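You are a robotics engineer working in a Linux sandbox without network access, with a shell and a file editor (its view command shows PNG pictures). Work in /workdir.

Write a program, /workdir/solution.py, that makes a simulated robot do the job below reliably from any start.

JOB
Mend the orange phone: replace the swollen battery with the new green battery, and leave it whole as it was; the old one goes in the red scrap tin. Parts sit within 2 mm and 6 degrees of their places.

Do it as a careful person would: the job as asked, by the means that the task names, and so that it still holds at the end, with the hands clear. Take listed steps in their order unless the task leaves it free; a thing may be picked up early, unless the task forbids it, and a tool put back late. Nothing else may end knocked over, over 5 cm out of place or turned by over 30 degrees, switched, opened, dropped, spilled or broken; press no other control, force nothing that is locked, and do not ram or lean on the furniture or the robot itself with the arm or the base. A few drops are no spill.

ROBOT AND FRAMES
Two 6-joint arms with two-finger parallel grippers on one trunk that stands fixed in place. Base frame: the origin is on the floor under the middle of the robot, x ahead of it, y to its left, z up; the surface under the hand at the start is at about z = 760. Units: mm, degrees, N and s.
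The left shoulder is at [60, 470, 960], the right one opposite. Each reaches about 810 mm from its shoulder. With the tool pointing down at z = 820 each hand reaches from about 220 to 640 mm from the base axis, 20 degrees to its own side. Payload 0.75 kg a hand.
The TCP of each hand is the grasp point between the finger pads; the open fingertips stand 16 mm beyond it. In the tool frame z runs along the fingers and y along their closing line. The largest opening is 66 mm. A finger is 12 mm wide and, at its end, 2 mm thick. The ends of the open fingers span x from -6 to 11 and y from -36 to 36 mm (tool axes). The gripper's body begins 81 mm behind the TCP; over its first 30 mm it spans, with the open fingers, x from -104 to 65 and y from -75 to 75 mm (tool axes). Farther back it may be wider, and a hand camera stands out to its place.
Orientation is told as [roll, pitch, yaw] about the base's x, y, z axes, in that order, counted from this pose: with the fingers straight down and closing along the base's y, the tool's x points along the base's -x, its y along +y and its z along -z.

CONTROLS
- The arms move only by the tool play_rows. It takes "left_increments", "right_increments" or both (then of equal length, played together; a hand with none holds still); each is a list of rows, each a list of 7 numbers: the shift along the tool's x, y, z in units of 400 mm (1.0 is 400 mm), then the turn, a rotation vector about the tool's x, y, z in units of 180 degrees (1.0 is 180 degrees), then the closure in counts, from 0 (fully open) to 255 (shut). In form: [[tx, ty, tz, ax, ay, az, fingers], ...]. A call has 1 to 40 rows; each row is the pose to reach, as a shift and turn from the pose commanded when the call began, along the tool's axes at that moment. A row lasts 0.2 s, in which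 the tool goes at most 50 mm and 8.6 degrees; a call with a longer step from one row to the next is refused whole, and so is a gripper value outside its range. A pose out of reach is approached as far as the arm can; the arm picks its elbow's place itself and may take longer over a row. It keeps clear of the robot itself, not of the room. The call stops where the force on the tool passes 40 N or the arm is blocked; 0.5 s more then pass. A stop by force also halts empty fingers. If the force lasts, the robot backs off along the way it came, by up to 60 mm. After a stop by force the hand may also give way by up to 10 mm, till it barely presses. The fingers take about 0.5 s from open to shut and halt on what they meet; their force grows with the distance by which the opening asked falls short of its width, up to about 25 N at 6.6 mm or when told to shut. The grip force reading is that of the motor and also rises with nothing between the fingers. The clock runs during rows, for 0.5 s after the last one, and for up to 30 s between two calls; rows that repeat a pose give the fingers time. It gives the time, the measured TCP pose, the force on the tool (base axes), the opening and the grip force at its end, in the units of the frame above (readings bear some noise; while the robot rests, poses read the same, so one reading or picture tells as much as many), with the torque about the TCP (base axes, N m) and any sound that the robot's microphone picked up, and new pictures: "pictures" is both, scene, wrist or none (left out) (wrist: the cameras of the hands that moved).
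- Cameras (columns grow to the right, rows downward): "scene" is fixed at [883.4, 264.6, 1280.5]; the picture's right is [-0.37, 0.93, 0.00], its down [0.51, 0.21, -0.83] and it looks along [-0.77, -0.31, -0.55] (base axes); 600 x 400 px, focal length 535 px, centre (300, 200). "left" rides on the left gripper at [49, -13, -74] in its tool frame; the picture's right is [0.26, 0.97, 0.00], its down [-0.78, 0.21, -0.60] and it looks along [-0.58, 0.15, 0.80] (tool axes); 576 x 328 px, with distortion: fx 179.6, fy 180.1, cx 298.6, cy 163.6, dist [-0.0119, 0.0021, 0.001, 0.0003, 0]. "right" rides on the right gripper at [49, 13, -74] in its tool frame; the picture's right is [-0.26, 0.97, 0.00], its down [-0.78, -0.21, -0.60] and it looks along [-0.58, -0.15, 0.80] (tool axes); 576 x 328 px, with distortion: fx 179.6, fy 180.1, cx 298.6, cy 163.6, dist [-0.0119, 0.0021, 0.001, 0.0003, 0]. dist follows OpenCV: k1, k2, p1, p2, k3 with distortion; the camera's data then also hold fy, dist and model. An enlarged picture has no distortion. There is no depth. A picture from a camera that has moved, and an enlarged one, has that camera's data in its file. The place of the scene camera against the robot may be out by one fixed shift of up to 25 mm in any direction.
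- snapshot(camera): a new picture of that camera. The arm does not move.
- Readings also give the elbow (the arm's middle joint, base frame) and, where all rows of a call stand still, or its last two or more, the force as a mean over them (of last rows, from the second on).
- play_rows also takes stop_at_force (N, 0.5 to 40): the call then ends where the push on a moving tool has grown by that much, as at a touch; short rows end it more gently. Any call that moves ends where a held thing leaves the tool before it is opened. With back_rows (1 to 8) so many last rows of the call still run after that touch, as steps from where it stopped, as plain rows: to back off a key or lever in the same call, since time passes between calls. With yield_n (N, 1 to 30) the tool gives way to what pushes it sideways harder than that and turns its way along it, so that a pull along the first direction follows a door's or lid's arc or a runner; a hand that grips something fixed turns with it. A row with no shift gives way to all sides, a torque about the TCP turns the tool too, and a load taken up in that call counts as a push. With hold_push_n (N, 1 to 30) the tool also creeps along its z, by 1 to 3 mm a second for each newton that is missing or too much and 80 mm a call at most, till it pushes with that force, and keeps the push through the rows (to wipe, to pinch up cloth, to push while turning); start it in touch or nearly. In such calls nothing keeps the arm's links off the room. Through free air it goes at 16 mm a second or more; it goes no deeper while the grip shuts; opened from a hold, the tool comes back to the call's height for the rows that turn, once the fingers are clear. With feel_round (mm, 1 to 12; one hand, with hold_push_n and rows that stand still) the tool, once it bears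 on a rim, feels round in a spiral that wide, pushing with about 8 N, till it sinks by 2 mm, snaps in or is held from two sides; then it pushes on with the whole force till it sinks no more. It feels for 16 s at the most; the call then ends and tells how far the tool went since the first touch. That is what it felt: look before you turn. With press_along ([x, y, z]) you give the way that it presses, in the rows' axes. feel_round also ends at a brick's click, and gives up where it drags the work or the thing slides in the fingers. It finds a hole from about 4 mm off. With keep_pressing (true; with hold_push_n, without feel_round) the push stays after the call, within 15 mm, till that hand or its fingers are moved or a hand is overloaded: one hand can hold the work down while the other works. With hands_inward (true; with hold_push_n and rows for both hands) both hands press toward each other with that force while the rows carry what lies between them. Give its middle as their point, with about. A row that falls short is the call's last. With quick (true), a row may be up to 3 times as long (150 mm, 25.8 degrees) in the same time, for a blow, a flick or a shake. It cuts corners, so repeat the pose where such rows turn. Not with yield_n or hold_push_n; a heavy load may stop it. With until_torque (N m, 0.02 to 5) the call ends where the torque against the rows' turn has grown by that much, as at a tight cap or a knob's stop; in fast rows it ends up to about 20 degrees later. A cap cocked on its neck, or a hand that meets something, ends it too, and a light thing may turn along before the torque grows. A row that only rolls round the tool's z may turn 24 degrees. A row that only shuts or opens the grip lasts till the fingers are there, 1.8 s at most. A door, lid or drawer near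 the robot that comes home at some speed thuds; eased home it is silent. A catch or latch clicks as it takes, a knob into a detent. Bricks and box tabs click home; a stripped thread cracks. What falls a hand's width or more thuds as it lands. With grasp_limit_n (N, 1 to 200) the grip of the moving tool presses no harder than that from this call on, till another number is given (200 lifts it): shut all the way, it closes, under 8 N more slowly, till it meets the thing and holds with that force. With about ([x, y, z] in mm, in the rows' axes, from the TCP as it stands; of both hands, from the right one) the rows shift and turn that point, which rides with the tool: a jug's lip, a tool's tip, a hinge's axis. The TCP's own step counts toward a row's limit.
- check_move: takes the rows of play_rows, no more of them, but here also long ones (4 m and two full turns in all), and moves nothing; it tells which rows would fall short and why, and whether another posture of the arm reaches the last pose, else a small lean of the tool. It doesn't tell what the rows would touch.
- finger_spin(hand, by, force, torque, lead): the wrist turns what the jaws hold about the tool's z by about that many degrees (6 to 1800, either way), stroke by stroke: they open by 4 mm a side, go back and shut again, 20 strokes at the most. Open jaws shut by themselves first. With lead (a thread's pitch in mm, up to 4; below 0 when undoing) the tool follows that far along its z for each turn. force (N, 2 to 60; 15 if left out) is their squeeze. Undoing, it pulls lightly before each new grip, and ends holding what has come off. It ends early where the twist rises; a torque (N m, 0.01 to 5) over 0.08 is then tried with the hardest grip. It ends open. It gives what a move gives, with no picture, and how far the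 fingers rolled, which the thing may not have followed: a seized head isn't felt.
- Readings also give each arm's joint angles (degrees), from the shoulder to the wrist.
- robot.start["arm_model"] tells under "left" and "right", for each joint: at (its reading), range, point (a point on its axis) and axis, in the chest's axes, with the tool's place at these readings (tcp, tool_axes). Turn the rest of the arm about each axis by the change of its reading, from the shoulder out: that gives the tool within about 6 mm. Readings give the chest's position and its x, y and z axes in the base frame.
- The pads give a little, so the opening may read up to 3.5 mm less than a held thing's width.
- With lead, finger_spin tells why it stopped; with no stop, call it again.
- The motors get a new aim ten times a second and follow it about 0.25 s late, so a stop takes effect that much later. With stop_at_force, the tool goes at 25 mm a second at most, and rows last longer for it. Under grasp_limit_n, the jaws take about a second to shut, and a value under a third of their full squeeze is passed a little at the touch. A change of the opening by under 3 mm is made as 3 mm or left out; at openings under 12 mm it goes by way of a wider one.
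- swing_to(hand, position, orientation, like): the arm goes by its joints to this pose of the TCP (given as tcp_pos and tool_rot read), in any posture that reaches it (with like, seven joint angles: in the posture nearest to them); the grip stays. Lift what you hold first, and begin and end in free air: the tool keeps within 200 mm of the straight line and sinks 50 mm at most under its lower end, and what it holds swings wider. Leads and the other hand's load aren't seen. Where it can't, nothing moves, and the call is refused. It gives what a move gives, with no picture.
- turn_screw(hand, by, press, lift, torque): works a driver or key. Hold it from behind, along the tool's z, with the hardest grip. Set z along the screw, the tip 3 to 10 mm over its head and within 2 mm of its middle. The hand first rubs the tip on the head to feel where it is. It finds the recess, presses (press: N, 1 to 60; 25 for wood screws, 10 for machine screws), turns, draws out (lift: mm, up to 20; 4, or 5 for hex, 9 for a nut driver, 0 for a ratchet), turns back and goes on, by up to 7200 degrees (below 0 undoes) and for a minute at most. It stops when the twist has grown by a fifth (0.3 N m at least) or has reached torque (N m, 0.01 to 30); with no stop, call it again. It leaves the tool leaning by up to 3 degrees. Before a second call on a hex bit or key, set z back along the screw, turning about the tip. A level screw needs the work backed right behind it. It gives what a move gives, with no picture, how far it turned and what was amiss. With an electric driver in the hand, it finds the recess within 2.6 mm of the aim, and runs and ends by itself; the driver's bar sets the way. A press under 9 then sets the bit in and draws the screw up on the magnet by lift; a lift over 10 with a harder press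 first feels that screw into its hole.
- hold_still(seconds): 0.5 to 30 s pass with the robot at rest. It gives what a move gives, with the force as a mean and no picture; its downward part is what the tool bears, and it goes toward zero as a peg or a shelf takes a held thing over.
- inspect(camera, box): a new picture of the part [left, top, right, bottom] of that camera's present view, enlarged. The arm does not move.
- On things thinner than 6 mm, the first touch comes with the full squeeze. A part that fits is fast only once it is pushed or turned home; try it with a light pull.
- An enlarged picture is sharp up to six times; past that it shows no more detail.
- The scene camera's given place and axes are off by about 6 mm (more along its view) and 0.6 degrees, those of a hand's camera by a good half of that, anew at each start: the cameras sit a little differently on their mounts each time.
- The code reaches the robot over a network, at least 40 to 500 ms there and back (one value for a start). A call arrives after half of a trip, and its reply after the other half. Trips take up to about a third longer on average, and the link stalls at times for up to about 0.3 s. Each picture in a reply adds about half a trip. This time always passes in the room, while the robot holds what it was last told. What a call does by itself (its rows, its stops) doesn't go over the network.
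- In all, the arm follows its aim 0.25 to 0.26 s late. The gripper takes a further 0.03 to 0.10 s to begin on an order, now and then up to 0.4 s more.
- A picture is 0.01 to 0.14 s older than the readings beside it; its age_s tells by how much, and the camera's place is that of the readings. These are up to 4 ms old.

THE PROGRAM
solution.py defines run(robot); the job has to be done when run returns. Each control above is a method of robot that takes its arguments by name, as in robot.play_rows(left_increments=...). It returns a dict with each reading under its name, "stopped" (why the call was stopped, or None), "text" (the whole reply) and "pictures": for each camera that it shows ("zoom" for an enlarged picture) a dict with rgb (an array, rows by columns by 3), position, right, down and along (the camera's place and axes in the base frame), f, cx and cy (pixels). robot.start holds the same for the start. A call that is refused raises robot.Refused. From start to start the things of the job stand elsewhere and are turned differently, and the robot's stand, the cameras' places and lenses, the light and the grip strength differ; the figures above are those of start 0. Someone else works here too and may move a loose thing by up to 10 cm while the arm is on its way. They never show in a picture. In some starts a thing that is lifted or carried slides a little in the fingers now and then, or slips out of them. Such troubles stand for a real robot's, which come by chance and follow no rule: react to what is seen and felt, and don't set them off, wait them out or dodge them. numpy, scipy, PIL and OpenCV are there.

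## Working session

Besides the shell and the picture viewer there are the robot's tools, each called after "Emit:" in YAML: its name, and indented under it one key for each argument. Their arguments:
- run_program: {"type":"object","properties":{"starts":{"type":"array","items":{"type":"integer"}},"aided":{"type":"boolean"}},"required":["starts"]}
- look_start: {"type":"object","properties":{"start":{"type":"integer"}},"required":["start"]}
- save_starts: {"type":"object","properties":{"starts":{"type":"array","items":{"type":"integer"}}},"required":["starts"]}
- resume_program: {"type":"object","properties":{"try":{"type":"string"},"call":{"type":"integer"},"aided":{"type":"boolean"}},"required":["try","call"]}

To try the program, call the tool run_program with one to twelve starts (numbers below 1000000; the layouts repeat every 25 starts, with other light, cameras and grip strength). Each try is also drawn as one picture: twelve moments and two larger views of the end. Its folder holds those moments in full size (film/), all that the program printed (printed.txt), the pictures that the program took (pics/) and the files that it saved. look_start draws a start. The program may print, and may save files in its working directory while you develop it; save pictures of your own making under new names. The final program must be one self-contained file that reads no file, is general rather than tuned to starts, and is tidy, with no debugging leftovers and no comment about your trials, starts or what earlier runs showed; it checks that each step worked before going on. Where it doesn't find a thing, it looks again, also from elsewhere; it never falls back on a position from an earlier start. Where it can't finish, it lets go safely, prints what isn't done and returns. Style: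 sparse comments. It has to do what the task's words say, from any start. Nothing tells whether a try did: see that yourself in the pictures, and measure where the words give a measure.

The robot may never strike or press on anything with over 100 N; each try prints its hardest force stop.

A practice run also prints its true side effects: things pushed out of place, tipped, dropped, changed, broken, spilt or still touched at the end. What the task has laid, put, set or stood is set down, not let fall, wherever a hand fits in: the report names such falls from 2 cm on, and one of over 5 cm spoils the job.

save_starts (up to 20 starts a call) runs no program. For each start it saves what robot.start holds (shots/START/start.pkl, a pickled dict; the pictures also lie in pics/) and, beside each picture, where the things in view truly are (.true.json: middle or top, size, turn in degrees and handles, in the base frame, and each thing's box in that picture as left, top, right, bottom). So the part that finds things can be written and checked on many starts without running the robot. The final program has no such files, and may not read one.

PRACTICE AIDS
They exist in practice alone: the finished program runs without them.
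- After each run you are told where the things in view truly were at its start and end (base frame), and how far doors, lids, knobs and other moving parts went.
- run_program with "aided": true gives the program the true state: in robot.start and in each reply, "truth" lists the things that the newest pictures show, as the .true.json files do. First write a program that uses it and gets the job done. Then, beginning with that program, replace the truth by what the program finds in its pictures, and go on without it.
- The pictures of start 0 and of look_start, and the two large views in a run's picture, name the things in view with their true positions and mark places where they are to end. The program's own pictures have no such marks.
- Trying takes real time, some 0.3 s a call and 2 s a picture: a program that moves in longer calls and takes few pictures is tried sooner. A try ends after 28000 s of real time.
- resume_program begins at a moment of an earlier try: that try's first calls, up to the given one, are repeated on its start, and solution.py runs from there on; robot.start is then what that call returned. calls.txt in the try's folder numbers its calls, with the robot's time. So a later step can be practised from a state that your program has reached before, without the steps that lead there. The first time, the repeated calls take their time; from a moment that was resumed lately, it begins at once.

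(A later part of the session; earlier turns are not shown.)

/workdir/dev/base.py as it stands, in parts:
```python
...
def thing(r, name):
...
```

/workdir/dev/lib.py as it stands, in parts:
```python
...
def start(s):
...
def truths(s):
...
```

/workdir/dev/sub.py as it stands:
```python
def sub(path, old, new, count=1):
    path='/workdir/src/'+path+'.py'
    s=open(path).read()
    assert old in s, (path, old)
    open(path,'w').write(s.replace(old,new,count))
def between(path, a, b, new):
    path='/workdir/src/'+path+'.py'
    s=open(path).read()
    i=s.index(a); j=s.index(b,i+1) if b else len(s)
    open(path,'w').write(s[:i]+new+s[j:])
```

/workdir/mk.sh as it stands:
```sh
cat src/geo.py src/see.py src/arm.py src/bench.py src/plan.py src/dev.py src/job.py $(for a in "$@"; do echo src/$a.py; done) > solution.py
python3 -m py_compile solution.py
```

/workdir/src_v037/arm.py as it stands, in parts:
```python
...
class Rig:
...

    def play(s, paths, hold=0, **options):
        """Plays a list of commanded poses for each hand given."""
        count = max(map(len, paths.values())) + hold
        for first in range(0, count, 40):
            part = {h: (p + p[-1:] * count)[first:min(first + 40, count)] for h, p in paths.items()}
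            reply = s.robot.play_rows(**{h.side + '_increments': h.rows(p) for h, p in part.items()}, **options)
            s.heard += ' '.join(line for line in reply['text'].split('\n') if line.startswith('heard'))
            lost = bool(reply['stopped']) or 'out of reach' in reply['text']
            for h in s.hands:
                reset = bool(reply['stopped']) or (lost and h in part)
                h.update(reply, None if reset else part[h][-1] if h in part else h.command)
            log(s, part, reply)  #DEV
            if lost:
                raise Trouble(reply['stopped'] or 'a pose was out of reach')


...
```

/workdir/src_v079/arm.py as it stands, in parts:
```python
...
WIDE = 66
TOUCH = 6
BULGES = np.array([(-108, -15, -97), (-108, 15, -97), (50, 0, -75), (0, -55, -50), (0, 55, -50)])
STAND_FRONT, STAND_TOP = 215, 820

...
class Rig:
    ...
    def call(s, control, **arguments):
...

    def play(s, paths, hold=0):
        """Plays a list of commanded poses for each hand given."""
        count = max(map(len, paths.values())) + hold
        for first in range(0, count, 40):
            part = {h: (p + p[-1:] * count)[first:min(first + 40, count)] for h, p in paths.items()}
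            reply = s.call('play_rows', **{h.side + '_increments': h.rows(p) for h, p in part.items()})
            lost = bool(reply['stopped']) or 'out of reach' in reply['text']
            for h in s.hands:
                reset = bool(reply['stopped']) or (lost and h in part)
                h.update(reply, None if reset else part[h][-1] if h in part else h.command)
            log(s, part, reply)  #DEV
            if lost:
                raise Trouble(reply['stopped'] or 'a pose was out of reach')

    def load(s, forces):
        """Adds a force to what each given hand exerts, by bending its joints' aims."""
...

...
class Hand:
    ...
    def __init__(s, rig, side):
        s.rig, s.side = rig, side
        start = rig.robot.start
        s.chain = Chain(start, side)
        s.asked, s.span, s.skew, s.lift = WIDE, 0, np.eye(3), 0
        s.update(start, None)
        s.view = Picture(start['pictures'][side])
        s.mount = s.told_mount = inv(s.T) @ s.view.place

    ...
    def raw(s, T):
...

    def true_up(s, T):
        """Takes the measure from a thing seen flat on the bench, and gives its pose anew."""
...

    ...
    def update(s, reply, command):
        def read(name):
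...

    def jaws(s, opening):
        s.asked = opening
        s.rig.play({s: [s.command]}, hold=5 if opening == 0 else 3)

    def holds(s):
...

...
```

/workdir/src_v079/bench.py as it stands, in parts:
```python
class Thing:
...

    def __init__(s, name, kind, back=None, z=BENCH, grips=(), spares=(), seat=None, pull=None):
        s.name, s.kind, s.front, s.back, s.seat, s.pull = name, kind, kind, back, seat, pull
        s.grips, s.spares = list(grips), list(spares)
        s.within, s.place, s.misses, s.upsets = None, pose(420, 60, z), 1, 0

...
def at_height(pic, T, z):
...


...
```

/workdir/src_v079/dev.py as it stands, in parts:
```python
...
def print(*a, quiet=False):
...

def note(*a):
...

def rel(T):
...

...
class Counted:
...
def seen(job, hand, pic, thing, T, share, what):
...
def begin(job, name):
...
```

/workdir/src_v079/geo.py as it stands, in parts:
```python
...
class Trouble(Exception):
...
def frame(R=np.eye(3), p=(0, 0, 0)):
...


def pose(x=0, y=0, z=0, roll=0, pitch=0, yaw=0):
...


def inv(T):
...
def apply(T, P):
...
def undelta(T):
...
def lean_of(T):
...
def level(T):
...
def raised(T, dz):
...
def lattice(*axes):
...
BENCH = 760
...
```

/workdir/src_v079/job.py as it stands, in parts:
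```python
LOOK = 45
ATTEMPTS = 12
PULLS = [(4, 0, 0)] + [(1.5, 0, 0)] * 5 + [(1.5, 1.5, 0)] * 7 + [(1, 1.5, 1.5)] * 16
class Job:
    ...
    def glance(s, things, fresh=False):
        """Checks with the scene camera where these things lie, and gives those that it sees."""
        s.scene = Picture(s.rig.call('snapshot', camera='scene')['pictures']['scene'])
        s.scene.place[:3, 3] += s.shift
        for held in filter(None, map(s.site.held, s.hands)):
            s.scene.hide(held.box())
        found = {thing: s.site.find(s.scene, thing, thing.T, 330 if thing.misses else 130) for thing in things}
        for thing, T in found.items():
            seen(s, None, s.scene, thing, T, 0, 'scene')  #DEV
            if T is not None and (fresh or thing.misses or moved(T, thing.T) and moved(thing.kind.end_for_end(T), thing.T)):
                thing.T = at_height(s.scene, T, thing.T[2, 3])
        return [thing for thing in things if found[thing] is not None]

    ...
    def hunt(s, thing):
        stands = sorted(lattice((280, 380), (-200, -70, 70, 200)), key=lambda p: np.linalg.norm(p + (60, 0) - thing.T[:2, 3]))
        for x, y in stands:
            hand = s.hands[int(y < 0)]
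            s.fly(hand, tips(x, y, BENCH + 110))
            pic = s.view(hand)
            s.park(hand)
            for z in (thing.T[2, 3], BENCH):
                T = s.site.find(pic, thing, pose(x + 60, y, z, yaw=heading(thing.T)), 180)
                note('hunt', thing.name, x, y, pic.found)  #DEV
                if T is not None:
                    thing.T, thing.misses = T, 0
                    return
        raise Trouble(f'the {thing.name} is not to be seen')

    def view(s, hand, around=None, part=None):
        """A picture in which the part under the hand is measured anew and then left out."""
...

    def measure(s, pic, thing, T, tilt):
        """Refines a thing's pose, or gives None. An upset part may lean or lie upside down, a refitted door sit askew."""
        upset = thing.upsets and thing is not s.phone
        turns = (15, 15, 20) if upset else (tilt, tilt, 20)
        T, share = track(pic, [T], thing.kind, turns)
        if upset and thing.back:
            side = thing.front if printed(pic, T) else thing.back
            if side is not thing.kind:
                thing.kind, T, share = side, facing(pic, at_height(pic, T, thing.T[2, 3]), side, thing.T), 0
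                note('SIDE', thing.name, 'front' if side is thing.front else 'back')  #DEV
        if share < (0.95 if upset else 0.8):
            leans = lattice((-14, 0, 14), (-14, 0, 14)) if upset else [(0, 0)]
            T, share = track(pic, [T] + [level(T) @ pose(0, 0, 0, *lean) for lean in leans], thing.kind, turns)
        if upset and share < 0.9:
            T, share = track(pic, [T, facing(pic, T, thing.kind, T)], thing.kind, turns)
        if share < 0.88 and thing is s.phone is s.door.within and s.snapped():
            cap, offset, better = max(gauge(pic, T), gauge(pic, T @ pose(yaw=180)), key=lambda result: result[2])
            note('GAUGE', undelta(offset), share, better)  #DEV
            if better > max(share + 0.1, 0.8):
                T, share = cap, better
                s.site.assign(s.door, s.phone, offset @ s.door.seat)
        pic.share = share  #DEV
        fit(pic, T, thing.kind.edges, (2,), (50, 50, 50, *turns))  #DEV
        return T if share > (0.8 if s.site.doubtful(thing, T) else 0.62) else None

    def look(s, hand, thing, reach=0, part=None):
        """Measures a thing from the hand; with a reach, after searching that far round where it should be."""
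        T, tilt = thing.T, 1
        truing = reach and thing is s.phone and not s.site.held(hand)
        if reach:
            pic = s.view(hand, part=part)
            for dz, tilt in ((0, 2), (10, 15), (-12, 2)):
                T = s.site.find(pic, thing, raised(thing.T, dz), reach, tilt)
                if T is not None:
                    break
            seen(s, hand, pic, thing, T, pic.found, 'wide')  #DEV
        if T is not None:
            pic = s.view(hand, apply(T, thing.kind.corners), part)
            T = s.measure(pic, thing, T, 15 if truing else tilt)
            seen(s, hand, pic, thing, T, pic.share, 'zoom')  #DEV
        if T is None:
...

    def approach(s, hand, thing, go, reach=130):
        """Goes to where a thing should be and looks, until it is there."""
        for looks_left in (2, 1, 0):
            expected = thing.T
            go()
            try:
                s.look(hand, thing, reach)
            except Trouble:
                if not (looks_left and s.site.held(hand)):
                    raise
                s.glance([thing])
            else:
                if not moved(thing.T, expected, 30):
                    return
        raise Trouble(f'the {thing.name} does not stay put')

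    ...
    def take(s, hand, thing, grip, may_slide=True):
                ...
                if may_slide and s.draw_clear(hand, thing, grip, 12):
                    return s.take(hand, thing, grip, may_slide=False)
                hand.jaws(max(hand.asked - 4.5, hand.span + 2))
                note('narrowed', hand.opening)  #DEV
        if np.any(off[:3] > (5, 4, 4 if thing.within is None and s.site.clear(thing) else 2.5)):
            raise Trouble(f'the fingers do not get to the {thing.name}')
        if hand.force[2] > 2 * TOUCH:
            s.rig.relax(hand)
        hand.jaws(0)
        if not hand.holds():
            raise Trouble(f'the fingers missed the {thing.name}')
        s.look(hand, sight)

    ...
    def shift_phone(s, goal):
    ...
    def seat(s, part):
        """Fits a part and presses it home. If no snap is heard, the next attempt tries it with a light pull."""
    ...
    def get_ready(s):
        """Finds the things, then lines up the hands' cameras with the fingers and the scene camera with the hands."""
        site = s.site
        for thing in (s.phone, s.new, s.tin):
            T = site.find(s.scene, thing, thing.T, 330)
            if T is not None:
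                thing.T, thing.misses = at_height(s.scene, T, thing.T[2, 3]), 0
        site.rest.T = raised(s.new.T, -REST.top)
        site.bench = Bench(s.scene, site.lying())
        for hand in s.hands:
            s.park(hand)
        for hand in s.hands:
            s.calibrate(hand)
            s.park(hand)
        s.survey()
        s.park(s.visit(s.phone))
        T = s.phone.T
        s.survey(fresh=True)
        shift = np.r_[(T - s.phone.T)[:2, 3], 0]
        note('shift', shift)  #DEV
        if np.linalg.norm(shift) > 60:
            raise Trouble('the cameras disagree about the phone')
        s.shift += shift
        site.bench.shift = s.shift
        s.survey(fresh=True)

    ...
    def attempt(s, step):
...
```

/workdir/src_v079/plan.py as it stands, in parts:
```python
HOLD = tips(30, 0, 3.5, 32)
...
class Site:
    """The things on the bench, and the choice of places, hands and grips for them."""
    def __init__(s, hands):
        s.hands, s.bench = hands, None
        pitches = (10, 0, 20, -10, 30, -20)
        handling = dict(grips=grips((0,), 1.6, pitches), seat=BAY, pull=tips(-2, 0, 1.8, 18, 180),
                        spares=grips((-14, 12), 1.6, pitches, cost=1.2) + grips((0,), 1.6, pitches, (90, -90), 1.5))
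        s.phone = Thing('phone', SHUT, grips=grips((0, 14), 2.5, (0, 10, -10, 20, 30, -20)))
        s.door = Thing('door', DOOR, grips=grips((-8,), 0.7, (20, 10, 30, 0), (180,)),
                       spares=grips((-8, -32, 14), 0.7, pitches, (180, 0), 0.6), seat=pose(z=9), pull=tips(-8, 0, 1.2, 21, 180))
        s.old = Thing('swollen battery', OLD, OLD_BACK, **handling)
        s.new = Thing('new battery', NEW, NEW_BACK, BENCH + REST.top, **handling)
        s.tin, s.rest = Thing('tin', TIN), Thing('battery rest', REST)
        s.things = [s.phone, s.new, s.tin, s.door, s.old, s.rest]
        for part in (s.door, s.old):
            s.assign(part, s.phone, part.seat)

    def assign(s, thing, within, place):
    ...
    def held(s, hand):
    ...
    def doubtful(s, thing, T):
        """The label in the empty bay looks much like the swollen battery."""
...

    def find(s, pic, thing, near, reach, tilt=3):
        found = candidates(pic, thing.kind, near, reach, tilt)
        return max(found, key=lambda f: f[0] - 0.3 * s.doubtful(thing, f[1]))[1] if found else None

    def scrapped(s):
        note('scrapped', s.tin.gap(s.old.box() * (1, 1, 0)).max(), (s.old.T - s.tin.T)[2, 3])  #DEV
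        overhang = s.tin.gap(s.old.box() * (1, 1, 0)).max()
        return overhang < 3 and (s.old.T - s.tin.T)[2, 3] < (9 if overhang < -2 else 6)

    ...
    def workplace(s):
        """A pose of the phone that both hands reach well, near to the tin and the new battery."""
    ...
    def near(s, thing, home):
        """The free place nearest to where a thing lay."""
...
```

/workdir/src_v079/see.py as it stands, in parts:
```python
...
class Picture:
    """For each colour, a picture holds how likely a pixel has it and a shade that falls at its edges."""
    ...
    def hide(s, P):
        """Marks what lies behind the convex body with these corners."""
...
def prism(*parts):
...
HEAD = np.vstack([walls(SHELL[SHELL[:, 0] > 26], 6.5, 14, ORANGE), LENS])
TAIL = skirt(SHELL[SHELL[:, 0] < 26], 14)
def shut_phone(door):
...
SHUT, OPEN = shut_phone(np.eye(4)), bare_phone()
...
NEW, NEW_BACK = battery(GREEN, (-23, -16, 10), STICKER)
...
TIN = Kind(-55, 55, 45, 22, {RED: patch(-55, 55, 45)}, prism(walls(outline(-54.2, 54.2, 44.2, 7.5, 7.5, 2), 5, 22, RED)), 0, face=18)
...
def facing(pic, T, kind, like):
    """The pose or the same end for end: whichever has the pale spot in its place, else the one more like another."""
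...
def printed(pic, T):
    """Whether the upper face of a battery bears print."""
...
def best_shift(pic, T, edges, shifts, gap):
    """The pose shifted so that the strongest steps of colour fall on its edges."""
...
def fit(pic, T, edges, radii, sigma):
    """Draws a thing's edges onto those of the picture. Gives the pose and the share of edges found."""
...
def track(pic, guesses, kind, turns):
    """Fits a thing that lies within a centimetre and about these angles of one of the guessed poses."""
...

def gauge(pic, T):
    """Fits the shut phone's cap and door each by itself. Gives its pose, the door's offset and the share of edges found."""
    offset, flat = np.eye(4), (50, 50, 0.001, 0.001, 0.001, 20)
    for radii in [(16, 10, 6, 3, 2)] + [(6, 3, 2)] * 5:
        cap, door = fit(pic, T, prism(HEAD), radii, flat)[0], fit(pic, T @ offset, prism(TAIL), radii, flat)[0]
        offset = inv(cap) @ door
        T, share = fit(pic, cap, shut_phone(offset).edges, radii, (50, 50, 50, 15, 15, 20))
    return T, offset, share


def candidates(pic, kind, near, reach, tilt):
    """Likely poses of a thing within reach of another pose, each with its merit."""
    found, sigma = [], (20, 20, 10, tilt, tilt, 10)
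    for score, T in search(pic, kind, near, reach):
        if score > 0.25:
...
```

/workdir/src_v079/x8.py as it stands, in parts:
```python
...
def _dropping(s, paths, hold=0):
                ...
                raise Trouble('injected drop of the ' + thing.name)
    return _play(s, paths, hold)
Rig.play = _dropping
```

View /workdir/pics/m.png

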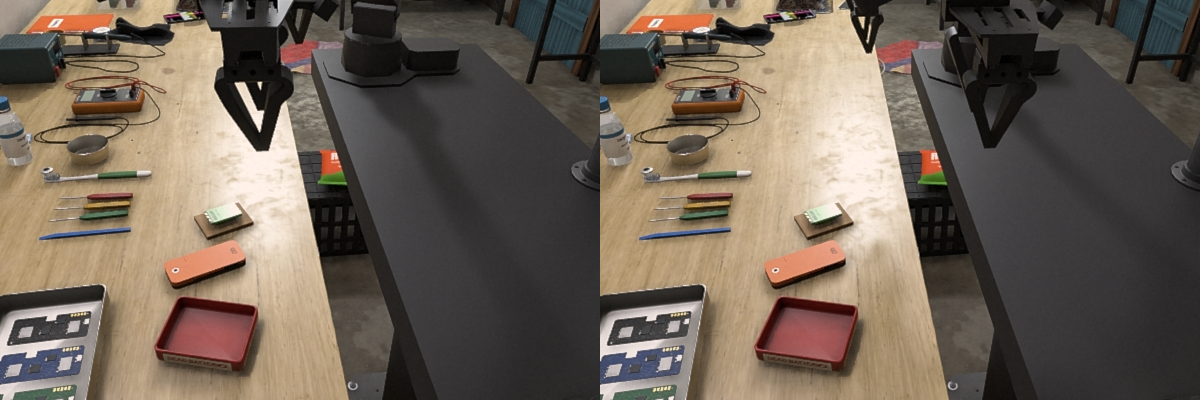

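Emit:
save_starts:
  starts: [187,45,46,47,48,49,50,51,52,53,54,55,56,57,58,59,60,61,62,63]

```text
shots/187: start.pkl, pics/000_scene.true.json, pics/000_right.true.json, pics/000_left.true.json
shots/45: start.pkl, pics/000_scene.true.json, pics/000_right.true.json, pics/000_left.true.json
shots/46: start.pkl, pics/000_scene.true.json, pics/000_right.true.json, pics/000_left.true.json
shots/47: start.pkl, pics/000_scene.true.json, pics/000_right.true.json, pics/000_left.true.json
shots/48: start.pkl, pics/000_scene.true.json, pics/000_right.true.json, pics/000_left.true.json
shots/49: start.pkl, pics/000_scene.true.json, pics/000_right.true.json, pics/000_left.true.json
shots/50: start.pkl, pics/000_scene.true.json, pics/000_right.true.json, pics/000_left.true.json
shots/51: start.pkl, pics/000_scene.true.json, pics/000_right.true.json, pics/000_left.true.json
shots/52: start.pkl, pics/000_scene.true.json, pics/000_right.true.json, pics/000_left.true.json
shots/53: start.pkl, pics/000_scene.true.json, pics/000_right.true.json, pics/000_left.true.json
shots/54: start.pkl, pics/000_scene.true.json, pics/000_right.true.json, pics/000_left.true.json
shots/55: start.pkl, pics/000_scene.true.json, pics/000_right.true.json, pics/000_left.true.json
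shots/56: start.pkl, pics/000_scene.true.json, pics/000_right.true.json, pics/000_left.true.json
shots/57: start.pkl, pics/000_scene.true.json, pics/000_right.true.json, pics/000_left.true.json
shots/58: start.pkl, pics/000_scene.true.json, pics/000_right.true.json, pics/000_left.true.json
shots/59: start.pkl, pics/000_scene.true.json, pics/000_right.true.json, pics/000_left.true.json
shots/60: start.pkl, pics/000_scene.true.json, pics/000_right.true.json, pics/000_left.true.json
shots/61: start.pkl, pics/000_scene.true.json, pics/000_right.true.json, pics/000_left.true.json
shots/62: start.pkl, pics/000_scene.true.json, pics/000_right.true.json, pics/000_left.true.json
shots/63: start.pkl, pics/000_scene.true.json, pics/000_right.true.json, pics/000_left.true.json
```

```bash
cd /workdir && cat > /tmp/f.py <<'E'
import os
os.environ['SRC']='geo see arm bench'
exec(open('/workdir/dev/lib.py').read())
from multiprocessing import Pool
def one(n):
    st=start(n); tr=truths(n); out=[]
    for name,kind,z in (('new',NEW,776),('phone',SHUT,760),('tin',TIN,760)):
        pic=Picture(st['pictures']['scene'])
        f=candidates(pic,kind,pose(420,60,z),330,3)
        ok=lambda T: name in tr and np.linalg.norm((T-tr[name])[:2,3])<60
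        t=max([c[0] for c in f if ok(c[1])],default=0)
        if name in tr: pic.hide(apply(tr[name],kind.corners*(1,1,1)+np.sign(kind.corners)*(30,30,0)))
        f=[c for c in candidates(pic,kind,pose(420,60,z),330,3) if not ok(c[1])]
        b=max(f,key=lambda c:c[0]) if f else None
        out.append((n,name,round(float(t),2),b and (round(float(b[0]),2),b[1][:2,3].round().tolist())))
    return out
cv2.setNumThreads(1)
R=sum(Pool(2).map(one,sorted(int(d) for d in os.listdir('/workdir/shots'))),[])
for name in ('new','phone','tin'):
    print(name,'true lowest',sorted((r[2],r[0]) for r in R if r[1]==name)[:8])
    print('  false',[(r[0],r[3]) for r in R if r[1]==name and r[3]])
E
python3 /tmp/f.py
```

```text
new true lowest [(0.0, 187), (1.55, 35), (1.61, 39), (1.7, 62), (1.71, 23), (1.74, 30), (1.77, 1), (1.77, 2)]
  false [(7, (1.37, [586.0, 262.0])), (9, (1.11, [539.0, 305.0])), (11, (1.25, [598.0, 266.0])), (15, (1.34, [518.0, 311.0])), (21, (1.32, [619.0, 212.0])), (37, (1.1, [570.0, 245.0])), (40, (1.12, [577.0, 304.0])), (51, (1.11, [637.0, 262.0])), (56, (1.2, [602.0, 217.0])), (187, (1.46, [211.0, -130.0])), (203, (1.22, [641.0, 217.0])), (220, (1.43, [557.0, 277.0]))]
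phone true lowest [(1.59, 31), (1.66, 1), (1.66, 15), (1.68, 24), (1.68, 59), (1.7, 32), (1.71, 0), (1.72, 7)]
  false []
tin true lowest [(1.47, 31), (1.48, 9), (1.48, 13), (1.54, 21), (1.56, 7), (1.56, 57), (1.63, 63), (1.63, 187)]
  false []
```

```bash
cd /workdir && cat > /tmp/e.py <<'E'
exec(open('/workdir/dev/sub.py').read())
# cap and door fitted apart
between('see', "def gauge(pic, T):", "def candidates", '''def gauge(pic, T):
    """Fits the shut phone's cap and door each by itself. Gives its pose, the door's offset and the share of edges found."""
    wide, flat = (16, 10, 6, 3, 2), (50, 50, 0.001, 0.001, 0.001, 20)
    T = fit(pic, T, prism(HEAD), wide, flat)[0]
    offset = inv(T) @ best_shift(pic, T, prism(TAIL), lattice(range(-16, 1), range(-10, 11), (0,)), 5)
    for radii in [wide] + [(6, 3, 2)] * 5:
        cap, door = fit(pic, T, prism(HEAD), radii, flat)[0], fit(pic, T @ offset, prism(TAIL), radii, flat)[0]
        offset = inv(cap) @ door
        T, share = fit(pic, cap, shut_phone(offset).edges, radii, (50, 50, 50, 15, 15, 20))
    return T, offset, share


''')
between('job', "    def measure(s, pic, thing, T, tilt):", "    def approach", '''    def measure(s, pic, thing, T, tilt):
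        """A thing's pose refined, and the share of its edges found. An upset part may lean or lie upside down, the door sit askew."""
        upset = thing.upsets and thing is not s.phone
        turns = (15, 15, 20) if upset else (tilt, tilt, 20)
        start = T
        T, share = track(pic, [T], thing.kind, turns)
        if upset and thing.back:
            side = thing.front if printed(pic, T) else thing.back
            if side is not thing.kind:
                thing.kind, T, share = side, facing(pic, at_height(pic, T, thing.T[2, 3]), side, thing.T), 0
                note('SIDE', thing.name, 'front' if side is thing.front else 'back')  #DEV
        if share < (0.95 if upset else 0.8):
            leans = [at_height(pic, T, BENCH + 7) @ pose(roll=roll) for roll in (-28, 28)]
            leans += [level(T) @ pose(0, 0, 0, *lean) for lean in lattice((-14, 0, 14), (-14, 0, 14))]
            T, share = track(pic, [T] + (leans if upset else [level(T)]), thing.kind, turns)
        if upset and share < 0.9:
            T, share = track(pic, [T, facing(pic, T, thing.kind, T)], thing.kind, turns)
        if share < 0.88 and thing is s.phone is s.door.within:
            guesses = T, at_height(pic, T, thing.T[2, 3]), at_height(pic, start, thing.T[2, 3]), T @ pose(yaw=180)
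            cap, offset, better = max((gauge(pic, guess) for guess in guesses), key=lambda result: result[2])
            note('GAUGE', undelta(offset), share, better)  #DEV
            if better > max(share + 0.1, 0.8):
                T, share = cap, better
                s.site.assign(s.door, s.phone, offset @ s.door.seat)
        fit(pic, T, thing.kind.edges, (2,), (50, 50, 50, *turns))  #DEV
        return T, share

    def look(s, hand, thing, reach=0, part=None):
        """Measures a thing from the hand; with a reach, after searching that far round where it should be."""
        T, tilt, share = thing.T, 1, 0
        truing = reach and thing is s.phone and not s.site.held(hand)
        if reach:
            pic = s.view(hand, part=part)
            for dz, tilt in ((0, 2), (10, 15), (-12, 2)):
                T = s.site.find(pic, thing, raised(thing.T, dz), reach, tilt)
                if T is not None:
                    break
            seen(s, hand, pic, thing, T, pic.found, 'wide')  #DEV
        if T is None and lean_of(thing.T) > 12:
            T = thing.T
        if T is not None:
            pic = s.view(hand, apply(T, thing.kind.corners), part)
            T, share = s.measure(pic, thing, T, 15 if truing else tilt)
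            seen(s, hand, pic, thing, T, share, 'zoom')  #DEV
        if share <= (0.8 if share and s.site.doubtful(thing, T) else 0.62):
            thing.misses += 1
            raise Trouble(f'the {thing.name} is not where it was')
        if truing and share > 0.85 and lean_of(hand.raw(T)) < 10 and abs(T[2, 3] - BENCH) < 18:
            T = hand.true_up(T)
            note(hand.side, 'skew', rel(frame(hand.skew))[3:], 'lift', hand.lift)  #DEV
        thing.T, thing.misses = T, 0

''')
sub('job', 'ATTEMPTS = 12', 'ATTEMPTS = 18\nGENTLE, FIRM = 10, 200')
# surer finds from afar
between('plan', "    def find(s, pic", "    def scrapped", '''    def find(s, pic, thing, near, reach, tilt, least=0):
        found = [f for f in candidates(pic, thing.kind, near, reach, tilt) if f[0] > least]
        return max(found, key=lambda f: f[0] - 0.3 * s.doubtful(thing, f[1]))[1] if found else None

    def spot(s, pic, thing, near, reach):
        """A thing's level pose as seen from afar, where other green things may pass for the new battery; else None."""
        T = s.find(pic, thing, near, reach, 3, 1.55 if thing is s.new and not thing.upsets else 0)
        return None if T is None else at_height(pic, T, near[2, 3])

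''')
sub('job', "s.site.find(s.scene, thing, thing.T, 330 if", "s.site.spot(s.scene, thing, thing.T, 330 if")
sub('job', "                thing.T = at_height(s.scene, T, thing.T[2, 3])\n", "                thing.T = T\n")
sub('job', "T = s.site.find(pic, thing, pose(x + 60", "T = s.site.spot(pic, thing, pose(x + 60")
sub('job', '''            T = site.find(s.scene, thing, thing.T, 330)
            if T is not None:
                thing.T, thing.misses = at_height(s.scene, T, thing.T[2, 3]), 0
''', '''            T = site.spot(s.scene, thing, thing.T, 330)
            if T is not None:
                thing.T, thing.misses = T, 0
''')
# light grip on the shut phone
sub('arm', "    def play(s, paths, hold=0):", "    def play(s, paths, hold=0, **options):")
sub('arm', "reply = s.call('play_rows', **{h.side", "reply = s.call('play_rows', **options, **{h.side")
sub('arm', '''        s.rig.play({s: [s.command]}, hold=5 if opening == 0 else 3)
''', '''        s.rig.play({s: [s.command]}, hold=5 if opening == 0 else 3, grasp_limit_n=s.squeeze if opening == 0 else FIRM)
''')
sub('job', '\nGENTLE, FIRM = 10, 200', '')
sub('arm', 'TOUCH = 6\n', 'TOUCH = 6\nGENTLE, FIRM = 10, 200\n')
sub('arm', "s.asked, s.span, s.skew, s.lift = WIDE, 0, np.eye(3), 0", "s.asked, s.span, s.skew, s.lift = WIDE, 0, np.eye(3), 0")
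sub('arm', '''    def jaws(s, opening):''', '''    def jaws(s, opening, squeeze=FIRM):''')
sub('arm', "grasp_limit_n=s.squeeze if opening == 0 else FIRM", "grasp_limit_n=squeeze")
sub('job', '''        hand.jaws(0)
        if not hand.holds():
            raise Trouble(f'the fingers missed''', '''        hand.jaws(0, FIRM if grip is HOLD else thing.squeeze)
        if not hand.holds():
            raise Trouble(f'the fingers missed''')
sub('job', '''                hand.jaws(0)
                if hand.holds():''', '''                hand.jaws(0, thing.squeeze)
                if hand.holds():''')
sub('plan', "spares=(), seat=None, pull=None):", "spares=(), seat=None, pull=None, squeeze=FIRM):")
sub('plan', "s.grips, s.spares = list(grips), list(spares)", "s.grips, s.spares, s.squeeze = list(grips), list(spares), squeeze")
sub('plan', "(0, 10, -10, 20, 30, -20)))", "(0, 10, -10, 20, 30, -20)), squeeze=GENTLE)")
for x in ('x8','x11','x13'):
    p=f'/workdir/src/{x}.py'; t=open(p).read()
    open(p,'w').write(t.replace('paths, hold=0):','paths, hold=0, **o):').replace('_play(s, paths, hold)','_play(s, paths, hold, **o)'))
E
python3 /tmp/e.py
cat > src/x17.py <<'E'


def run(robot):
    robot = Counted(robot)
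    job = Job(robot)
    job.attempt(job.get_ready)
    home = level(job.phone.T)
    def there():
        job.shift_phone(job.site.workplace())
    def back():
        job.shift_phone(job.site.near(job.phone, home))
    for squeeze in (GENTLE, GENTLE, FIRM):
        job.phone.squeeze = squeeze
        for step in (there, back):
            print('== squeeze', squeeze)
            job.attempt(step)
    print('Done.')
E
sh mk.sh x17
```

```text
Traceback (most recent call last):
  File "/tmp/e.py", line 110, in <module>
    sub('plan', "spares=(), seat=None, pull=None):", "spares=(), seat=None, pull=None, squeeze=FIRM):")
    ~~~^^^^^^^^^^^^^^^^^^^^^^^^^^^^^^^^^^^^^^^^^^^^^^^^^^^^^^^^^^^^^^^^^^^^^^^^^^^^^^^^^^^^^^^^^^^^^^^^
  File "<string>", line 4, in sub
AssertionError: ('/workdir/src/plan.py', 'spares=(), seat=None, pull=None):')
```

Emit:
run_program:
  starts: [182,186,185,134,118,105]

```text
start 182: the program ran to its end; ended at 327 s after 221 calls; force stops 0; side effects: none; picture: runs/082_start182/film.png
truly, at the start (base frame, mm): orange phone middle [330.0, 47.0, 767.0], turned -75.0 degrees; new green battery middle [466.0, -98.0, 779.0], turned -114.0 degrees; orange battery door middle [315.0, 43.0, 772.0], turned -75.0 degrees; red scrap tin top [469.0, 219.0, 764.0], turned -84.0 degrees; battery rest middle [466.0, -98.0, 768.0], turned -114.0 degrees; red scrap tin middle [469.0, 219.0, 771.0], turned -84.0 degrees; flat screwdriver middle [612.0, -74.0, 765.0], turned 4.0 degrees; star screwdriver middle [612.0, -102.0, 765.0], turned 1.0 degrees; cross-head screwdriver middle [612.0, -130.0, 765.0], turned -2.0 degrees; plastic pry tool middle [610.0, -35.0, 762.0], turned 2.0 degrees; cleaning brush middle [620.0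, -195.0, 768.0], turned 0.0 degrees; scrap circuit board middle [613.0, 155.0, 765.0], turned -87.0 degrees; scrap tray middle [610.0, 210.0, 775.0], turned -87.0 degrees; scrap circuit board middle [610.0, 211.0, 765.0], turned -87.0 degrees; scrap circuit board middle [607.0, 267.0, 765.0], turned -87.0 degrees
truly, at the end (base frame, mm): orange phone middle [330.0, 48.0, 767.0], turned -74.0 degrees; new green battery middle [466.0, -98.0, 779.0], turned -114.0 degrees; orange battery door middle [315.0, 44.0, 772.0], turned -74.0 degrees; red scrap tin top [469.0, 219.0, 764.0], turned -84.0 degrees; red scrap tin middle [469.0, 219.0, 771.0], turned -84.0 degrees; battery rest middle [466.0, -98.0, 768.0], turned -114.0 degrees; scrap circuit board middle [607.0, 267.0, 765.0], turned -87.0 degrees; scrap tray middle [610.0, 210.0, 775.0], turned -87.0 degrees; scrap circuit board middle [610.0, 211.0, 765.0], turned -87.0 degrees; cleaning brush middle [620.0, -195.0, 768.0], turned 0.0 degrees; cross-head screwdriver middle [612.0, -130.0, 765.0], turned -2.0 degrees; black test lead plug middle [595.0, -474.0, 797.0], turned -90.0 degrees; scrap circuit board middle [613.0, 155.0, 765.0], turned -87.0 degrees; star screwdriver middle [612.0, -102.0, 765.0], turned 1.0 degrees; small steel dish middle [650.0, -275.0, 774.0], turned -90.0 degrees; flat screwdriver middle [612.0, -74.0, 765.0], turned 4.0 degrees
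Done.

start 186: the program ran to its end; ended at 278 s after 186 calls; force stops 0; side effects: none; picture: runs/082_start186/film.png
truly, at the start (base frame, mm): orange phone middle [343.0, 28.0, 767.0], turned -81.0 degrees; new green battery middle [438.0, -91.0, 779.0], turned -102.0 degrees; orange battery door middle [328.0, 25.0, 772.0], turned -81.0 degrees; red scrap tin top [387.0, 179.0, 764.0], turned -176.0 degrees; red scrap tin middle [387.0, 179.0, 771.0], turned -176.0 degrees; battery rest middle [438.0, -91.0, 768.0], turned -102.0 degrees
truly, at the end (base frame, mm): orange phone middle [344.0, 30.0, 767.0], turned -78.0 degrees; new green battery middle [438.0, -91.0, 779.0], turned -102.0 degrees; orange battery door middle [329.0, 27.0, 772.0], turned -78.0 degrees; red scrap tin top [387.0, 179.0, 764.0], turned -176.0 degrees; red scrap tin middle [387.0, 179.0, 771.0], turned -176.0 degrees; battery rest middle [438.0, -91.0, 768.0], turned -102.0 degrees; scrap tray middle [610.0, 210.0, 775.0], turned -87.0 degrees; scrap circuit board middle [610.0, 211.0, 765.0], turned -87.0 degrees; scrap circuit board middle [607.0, 267.0, 765.0], turned -87.0 degrees; cleaning brush middle [620.0, -195.0, 768.0], turned 0.0 degrees; scrap circuit board middle [613.0, 155.0, 765.0], turned -87.0 degrees; cross-head screwdriver middle [612.0, -130.0, 765.0], turned -2.0 degrees; star screwdriver middle [612.0, -102.0, 765.0], turned 1.0 degrees; black test lead plug middle [595.0, -474.0, 797.0], turned -90.0 degrees; small steel dish middle [650.0, -275.0, 774.0], turned -90.0 degrees; flat screwdriver middle [612.0, -74.0, 765.0], turned 4.0 degrees
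Done.

start 185: the program ran to its end; ended at 269 s after 237 calls; force stops 0; side effects: none; picture: runs/082_start185/film.png
truly, at the start (base frame, mm): orange phone middle [422.0, 70.0, 767.0], turned -136.0 degrees; new green battery middle [393.0, -68.0, 779.0], turned -70.0 degrees; orange battery door middle [411.0, 81.0, 772.0], turned -136.0 degrees; red scrap tin top [433.0, 219.0, 764.0], turned -81.0 degrees; battery rest middle [393.0, -68.0, 768.0], turned -70.0 degrees; red scrap tin middle [433.0, 219.0, 771.0], turned -81.0 degrees; flat screwdriver middle [612.0, -74.0, 765.0], turned 4.0 degrees; star screwdriver middle [612.0, -102.0, 765.0], turned 1.0 degrees; cross-head screwdriver middle [612.0, -130.0, 765.0], turned -2.0 degrees; scrap tray middle [610.0, 210.0, 775.0], turned -87.0 degrees; plastic pry tool middle [610.0, -35.0, 762.0], turned 2.0 degrees; scrap circuit board middle [610.0, 211.0, 765.0], turned -87.0 degrees; scrap circuit board middle [607.0, 267.0, 765.0], turned -87.0 degrees; scrap circuit board middle [613.0, 155.0, 765.0], turned -87.0 degrees; cleaning brush middle [620.0, -195.0, 768.0], turned 0.0 degrees; small steel dish middle [650.0, -275.0, 774.0], turned -90.0 degrees
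truly, at the end (base frame, mm): orange phone middle [419.0, 67.0, 767.0], turned -140.0 degrees; new green battery middle [393.0, -68.0, 779.0], turned -70.0 degrees; orange battery door middle [409.0, 79.0, 772.0], turned -140.0 degrees; red scrap tin top [433.0, 219.0, 764.0], turned -81.0 degrees; red scrap tin middle [433.0, 219.0, 771.0], turned -81.0 degrees; battery rest middle [393.0, -68.0, 768.0], turned -70.0 degrees; scrap circuit board middle [607.0, 267.0, 765.0], turned -87.0 degrees; scrap tray middle [610.0, 210.0, 775.0], turned -87.0 degrees; scrap circuit board middle [610.0, 211.0, 765.0], turned -87.0 degrees; cleaning brush middle [620.0, -195.0, 768.0], turned 0.0 degrees; cross-head screwdriver middle [612.0, -130.0, 765.0], turned -2.0 degrees; black test lead plug middle [595.0, -474.0, 797.0], turned -90.0 degrees; scrap circuit board middle [613.0, 155.0, 765.0], turned -87.0 degrees; star screwdriver middle [612.0, -102.0, 765.0], turned 1.0 degrees; small steel dish middle [650.0, -275.0, 774.0], turned -90.0 degrees; flat screwdriver middle [612.0, -74.0, 765.0], turned 4.0 degrees
truly, parts that move: kitchen scale tare button slides from 0 (shut) to 2 (open) mm: -0 at the start, -0 to -0 on the way, -0 at the end; multimeter dial turns from 0 (shut) to 100 (open) degrees: 0 at the start, 0 to 0 on the way, 0 at the end
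Trouble: stopped in row 4 (left hand): the held thing left the tool; the commanded pose is now the measured one
Done.

start 134: the program ran to its end; ended at 278 s after 196 calls; force stops 0; side effects: none; picture: runs/082_start134/film.png
truly, at the start (base frame, mm): orange phone middle [381.0, 163.0, 767.0], turned -66.0 degrees; new green battery middle [343.0, 48.0, 779.0], turned -62.0 degrees; orange battery door middle [367.0, 157.0, 772.0], turned -66.0 degrees; red scrap tin top [400.0, 299.0, 764.0], turned -75.0 degrees; battery rest middle [343.0, 48.0, 768.0], turned -62.0 degrees; red scrap tin middle [400.0, 299.0, 771.0], turned -75.0 degrees; scrap tray middle [560.0, 260.0, 775.0], turned -87.0 degrees; scrap circuit board middle [560.0, 261.0, 765.0], turned -87.0 degrees; flat screwdriver middle [562.0, -24.0, 765.0], turned 4.0 degrees; star screwdriver middle [562.0, -52.0, 765.0], turned 1.0 degrees; cross-head screwdriver middle [562.0, -80.0, 765.0], turned -2.0 degrees; scrap circuit board middle [563.0, 205.0, 765.0], turned -87.0 degrees; plastic pry tool middle [560.0, 15.0, 762.0], turned 2.0 degrees; cleaning brush middle [570.0, -145.0, 768.0], turned 0.0 degrees
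truly, at the end (base frame, mm): orange phone middle [382.0, 164.0, 767.0], turned -67.0 degrees; new green battery middle [343.0, 48.0, 779.0], turned -62.0 degrees; orange battery door middle [368.0, 158.0, 772.0], turned -67.0 degrees; red scrap tin top [400.0, 299.0, 764.0], turned -75.0 degrees; red scrap tin middle [400.0, 299.0, 771.0], turned -75.0 degrees; battery rest middle [343.0, 48.0, 768.0], turned -62.0 degrees; scrap circuit board middle [557.0, 317.0, 765.0], turned -87.0 degrees; scrap tray middle [560.0, 260.0, 775.0], turned -87.0 degrees; scrap circuit board middle [560.0, 261.0, 765.0], turned -87.0 degrees; black test lead plug middle [545.0, -424.0, 797.0], turned -90.0 degrees; scrap circuit board middle [563.0, 205.0, 765.0], turned -87.0 degrees; red test lead plug middle [545.0, -456.0, 797.0], turned -90.0 degrees; cleaning brush middle [570.0, -145.0, 768.0], turned 0.0 degrees; small steel dish middle [600.0, -225.0, 774.0], turned -90.0 degrees; black test lead middle [610.0, -332.0, 765.0]; cross-head screwdriver middle [562.0, -80.0, 765.0], turned -2.0 degrees
truly, parts that move: kitchen scale tare button slides from 0 (shut) to 2 (open) mm: -0 at the start, -0 to -0 on the way, -0 at the end; multimeter dial turns from 0 (shut) to 100 (open) degrees: 0 at the start, 0 to 0 on the way, 0 at the end
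Done.

start 118: the program ran to its end; ended at 332 s after 208 calls; force stops 0; side effects: none; picture: runs/082_start118/film.png
truly, at the start (base frame, mm): orange phone middle [418.0, 41.0, 767.0], turned -95.0 degrees; new green battery middle [375.0, -51.0, 779.0], turned -112.0 degrees; orange battery door middle [403.0, 42.0, 772.0], turned -95.0 degrees; red scrap tin top [432.0, 189.0, 764.0], turned 138.0 degrees; battery rest middle [375.0, -51.0, 768.0], turned -112.0 degrees; red scrap tin middle [432.0, 189.0, 771.0], turned 138.0 degrees; scrap tray middle [610.0, 210.0, 775.0], turned -87.0 degrees; scrap circuit board middle [610.0, 211.0, 765.0], turned -87.0 degrees; scrap circuit board middle [607.0, 267.0, 765.0], turned -87.0 degrees; scrap circuit board middle [613.0, 155.0, 765.0], turned -87.0 degrees; flat screwdriver middle [612.0, -74.0, 765.0], turned 4.0 degrees; star screwdriver middle [612.0, -102.0, 765.0], turned 1.0 degrees; cross-head screwdriver middle [612.0, -130.0, 765.0], turned -2.0 degrees; plastic pry tool middle [610.0, -35.0, 762.0], turned 2.0 degrees
truly, at the end (base frame, mm): orange phone middle [421.0, 41.0, 767.0], turned -98.0 degrees; new green battery middle [375.0, -51.0, 779.0], turned -112.0 degrees; orange battery door middle [406.0, 43.0, 772.0], turned -98.0 degrees; red scrap tin top [432.0, 189.0, 764.0], turned 138.0 degrees; red scrap tin middle [432.0, 189.0, 771.0], turned 138.0 degrees; battery rest middle [375.0, -51.0, 768.0], turned -112.0 degrees; cleaning brush middle [620.0, -195.0, 768.0], turned 0.0 degrees; scrap tray middle [610.0, 210.0, 775.0], turned -87.0 degrees; scrap circuit board middle [610.0, 211.0, 765.0], turned -87.0 degrees; cross-head screwdriver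 middle [612.0, -130.0, 765.0], turned -2.0 degrees; black test lead plug middle [595.0, -474.0, 797.0], turned -90.0 degrees; star screwdriver middle [612.0, -102.0, 765.0], turned 1.0 degrees; scrap circuit board middle [613.0, 155.0, 765.0], turned -87.0 degrees; small steel dish middle [650.0, -275.0, 774.0], turned -90.0 degrees; flat screwdriver middle [612.0, -74.0, 765.0], turned 4.0 degrees; black test lead middle [660.0, -382.0, 765.0]
truly, parts that move: kitchen scale tare button slides from 0 (shut) to 2 (open) mm: -0 at the start, -0 to -0 on the way, -0 at the end; multimeter dial turns from 0 (shut) to 100 (open) degrees: 0 at the start, 0 to 0 on the way, 0 at the end
Done.

start 105: the program ran to its end; ended at 276 s after 201 calls; force stops 0; side effects: none; picture: runs/082_start105/film.png
truly, at the start (base frame, mm): orange phone middle [435.0, 28.0, 767.0], turned -78.0 degrees; new green battery middle [402.0, -73.0, 779.0], turned -110.0 degrees; orange battery door middle [420.0, 25.0, 772.0], turned -78.0 degrees; red scrap tin top [409.0, 131.0, 764.0], turned 7.0 degrees; red scrap tin middle [409.0, 131.0, 771.0], turned 7.0 degrees; battery rest middle [402.0, -73.0, 768.0], turned -110.0 degrees; flat screwdriver middle [612.0, -74.0, 765.0], turned 4.0 degrees; star screwdriver middle [612.0, -102.0, 765.0], turned 1.0 degrees; cross-head screwdriver middle [612.0, -130.0, 765.0], turned -2.0 degrees; plastic pry tool middle [610.0, -35.0, 762.0], turned 2.0 degrees; scrap circuit board middle [613.0, 155.0, 765.0], turned -87.0 degrees; scrap tray middle [610.0, 210.0, 775.0], turned -87.0 degrees; scrap circuit board middle [610.0, 211.0, 765.0], turned -87.0 degrees; cleaning brush middle [620.0, -195.0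, 768.0], turned 0.0 degrees; scrap circuit board middle [607.0, 267.0, 765.0], turned -87.0 degrees
truly, at the end (base frame, mm): orange phone middle [433.0, 28.0, 767.0], turned -79.0 degrees; new green battery middle [402.0, -73.0, 779.0], turned -110.0 degrees; orange battery door middle [418.0, 25.0, 772.0], turned -79.0 degrees; red scrap tin top [409.0, 131.0, 764.0], turned 7.0 degrees; red scrap tin middle [409.0, 131.0, 771.0], turned 7.0 degrees; battery rest middle [402.0, -73.0, 768.0], turned -110.0 degrees; scrap circuit board middle [607.0, 267.0, 765.0], turned -87.0 degrees; scrap tray middle [610.0, 210.0, 775.0], turned -87.0 degrees; scrap circuit board middle [610.0, 211.0, 765.0], turned -87.0 degrees; cleaning brush middle [620.0, -195.0, 768.0], turned 0.0 degrees; cross-head screwdriver middle [612.0, -130.0, 765.0], turned -2.0 degrees; scrap circuit board middle [613.0, 155.0, 765.0], turned -87.0 degrees; black test lead plug middle [595.0, -474.0, 797.0], turned -90.0 degrees; star screwdriver middle [612.0, -102.0, 765.0], turned 1.0 degrees; small steel dish middle [650.0, -275.0, 774.0], turned -90.0 degrees; flat screwdriver middle [612.0, -74.0, 765.0], turned 4.0 degrees
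truly, parts that move: kitchen scale tare button slides from 0 (shut) to 2 (open) mm: -0 at the start, -0 to -0 on the way, -0 at the end; multimeter dial turns from 0 (shut) to 100 (open) degrees: 0 at the start, 0 to 0 on the way, 0 at the end
Done.
```

```bash
cd /workdir && cat > /tmp/e.py <<'E'
exec(open('/workdir/dev/sub.py').read())
sub('bench', "spares=(), seat=None, pull=None):", "spares=(), seat=None, pull=None, squeeze=FIRM):")
sub('bench', "s.grips, s.spares = list(grips), list(spares)", "s.grips, s.spares, s.squeeze = list(grips), list(spares), squeeze")
sub('plan', "(0, 10, -10, 20, 30, -20)))", "(0, 10, -10, 20, 30, -20)), squeeze=GENTLE)")
for x in ('x8','x11','x13'):
    p=f'/workdir/src/{x}.py'; t=open(p).read()
    open(p,'w').write(t.replace('paths, hold=0):','paths, hold=0, **o):').replace('_play(s, paths, hold)','_play(s, paths, hold, **o)'))
E
python3 /tmp/e.py; for d in runs/082_*; do echo "$d: $(grep -E '== squeeze|heard|Trouble|GAUGE|held phone' $d/log.txt | sed -E 's/.*heard: ([a-z]+).*/\1/; s/== squeeze /|/; s/Trouble.*/TROUBLE/; s/.*GAUGE.*\] /g/; s/.*held phone.*tip \[ ?([^ ]+) ([^ ]+) ([^ ]+) ([^ ]+) ([^ ]+) .*/(z\3 p\5)/' | tr '\n' ' ')"; done; grep -B8 -A8 Trouble runs/082_start185/log.txt | grep -v settled | cut -c1-150
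```

```text
runs/082_start105: |10 (z0.6 p-0.6) |10 (z2.7 p-10.2) |10 (z4.3 p-19.8) |10 (z3. p-0.1) |200 (z4. p-10.) |200 (z3.9 p-10.3) 
runs/082_start118: |10 (z2.1 p0.3) |10 g0.88 0.89 (z2.2 p-10.1) |10 (z2.9 p0.4) |10 (z3.6 p-10.3) |200 (z4.1 p-20.7) |200 (z3.5 p-10.) 
runs/082_start134: |10 (z2.1 p-0.7) |10 (z1.1 p10.5) |10 (z4.2 p-20.3) |10 g0.87 0.88 g0.88 0.9 g0.85 0.89 (z4.5 p-19.8) |200 g0.88 0.88 (z2.7 p-10.3) |200 (z2.6 p0.4) 
runs/082_start182: |10 (z3.1 p-0.1) |10 g0.86 0.92 g0.85 0.91 g0.83 0.88 (z1.7 p-9.8) |10 (z5. p9.5) |10 (z3.3 p0.2) |200 (z2.2 p-0.4) |200 g0.87 0.89 (z3.4 p-9.9) 
runs/082_start185: |10 (z3.4 p-0.1) |10 (z3. p-10.9) |10 (z0.2 p-0.2) |10 (z7.7 p9.9) |200 (z3.8 p-20.7) |200 TROUBLE g0.86 0.89 (z3.1 p-10.9) 
runs/082_start186: |10 (z2.3 p-0.2) |10 g0.88 0.88 (z5.8 p-10.8) |10 (z3.8 p9.9) |10 (z2.9 p0.2) |200 (z1.9 p1.6) |200 (z9.6 p-12.4) 
   #186 left zoom phone at [309. 47.7 756.8 -0.8 0. -91.4] tip [12.7 9.5 49.8 0.9 0.2 0.5] 0.99
   left skew [ 3.8 -3.9 -0.1] lift -5.78
   #188 left zoom phone at [310. 48. 760.3 0. 0.2 -91.1] tip [13.4 1. 22.4 0.2 0.1 -0.2] 0.92
   #197 left zoom phone at [310.4 47.9 760.6 0.2 0.4 -90.8] tip [13.2 -0.3 1.6 -0.1 -0. -0.2] 0.92
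   #199 left zoom phone at [309.8 48.5 760.6 0.1 0.5 -90.8] tip [13.7 -0. 2.1 -0.1 -0.1 -0.2] 0.9
#201 t226.3 left at [368.8  48.2 796.6] lag [ 0.   0.  -5.8] F [ 2.  -1.6  0.7] q [ 51.9  43.6  69.7   5.5  66.6 -20. ] aim [0. 0. 0. 0. 0. 0.] open 0
Trouble: stopped in row 4 (left hand): the held thing left the tool; the commanded pose is now the measured one
   at call 201 [('left', array([368.8,  48.2, 796.6]), 0.0, array([ 2. , -1.6,  0.7])), ('right', array([ 300.9, -279.3,  966. ]), 66.1, array([0.2, 0
   #208 scene phone MOVED to [328.1 49.4 760. 0. 0. -86. ] from [364.1 61.4 760. 0. 0. -69.5] 0
   phone to [417.5 70.6 760. 0. 0. -45.8]
   fetch phone left [ 0. 0. 3.4 0. -10. 0. ] 0.61
   #210 left wide phone at [332.8 50.8 761.7 0.1 -0.4 -81.9] tip [ 1.3 -5. 49. -0. -9.6 -4.1] [[0.9, 0.84]]
   #211 left zoom phone at [332.7 51. 761.8 0.4 -0.1 -81.9] tip [ 1.2 -4.8 49. -0.2 -10. -4.1] 0.91
   left skew [ 3.8 -3.5 -0.1] lift -7.56
```

```bash
cd /workdir && sed -n '43,48p' runs/080_start182/calls.txt | tr '\n' ';'; cat > src/x18.py <<'E'


def run(robot):
    start = robot.start
    robot, job = load(robot, '080_start182', 'steptakedoor')
    for t in job.site.things:
        t.squeeze = GENTLE if t is job.phone else FIRM
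    for h in job.hands:
        h.update(start, None)
    job.home = level(job.phone.T)
    job.phone.T = pose(360, 30, BENCH, yaw=-90)
    job.rig.catches = -1
    job.rig.call('play_rows', left_increments=[[0, 0, 0, 0, 0, 0, 0]], right_increments=[[0, 0, 0, 0, 0, 0, 0]])
    steps = [('take off the door', job.open_phone),
             ('put the swollen battery in the tin', job.scrap_old), ('fit the new battery', lambda: job.seat(job.new)),
             ('refit the door', job.close_phone), ('put the phone back', job.put_back)]
    for k, (name, step) in enumerate(steps):
        begin(job, name)
        if not job.attempt(step):
            print('Not done:', name)
            return
    print('Done.')
E
sh mk.sh x18; cat src/x15.py
```

```text
43 69.4 s play_rows;44 69.7 s snapshot;45 70.3 s inspect;46 75.2 s play_rows;47 79.8 s play_rows;48 80.1 s snapshot;

def run(robot):
    now = robot.start
    robot, job = load(robot, '074_start166', 'steprefitdoor')
    robot.n = 623
    for h in job.hands:
        h.update(now, None)
    job.door.upsets = 1
    job.door.misses = 1
    for name, step in [('refit the door', job.close_phone), ('put the phone back', job.put_back)]:
        begin(job, name)
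        if not job.attempt(step):
            print('Not done:', name)
            return
    robot.show()
    print('Done.')
```

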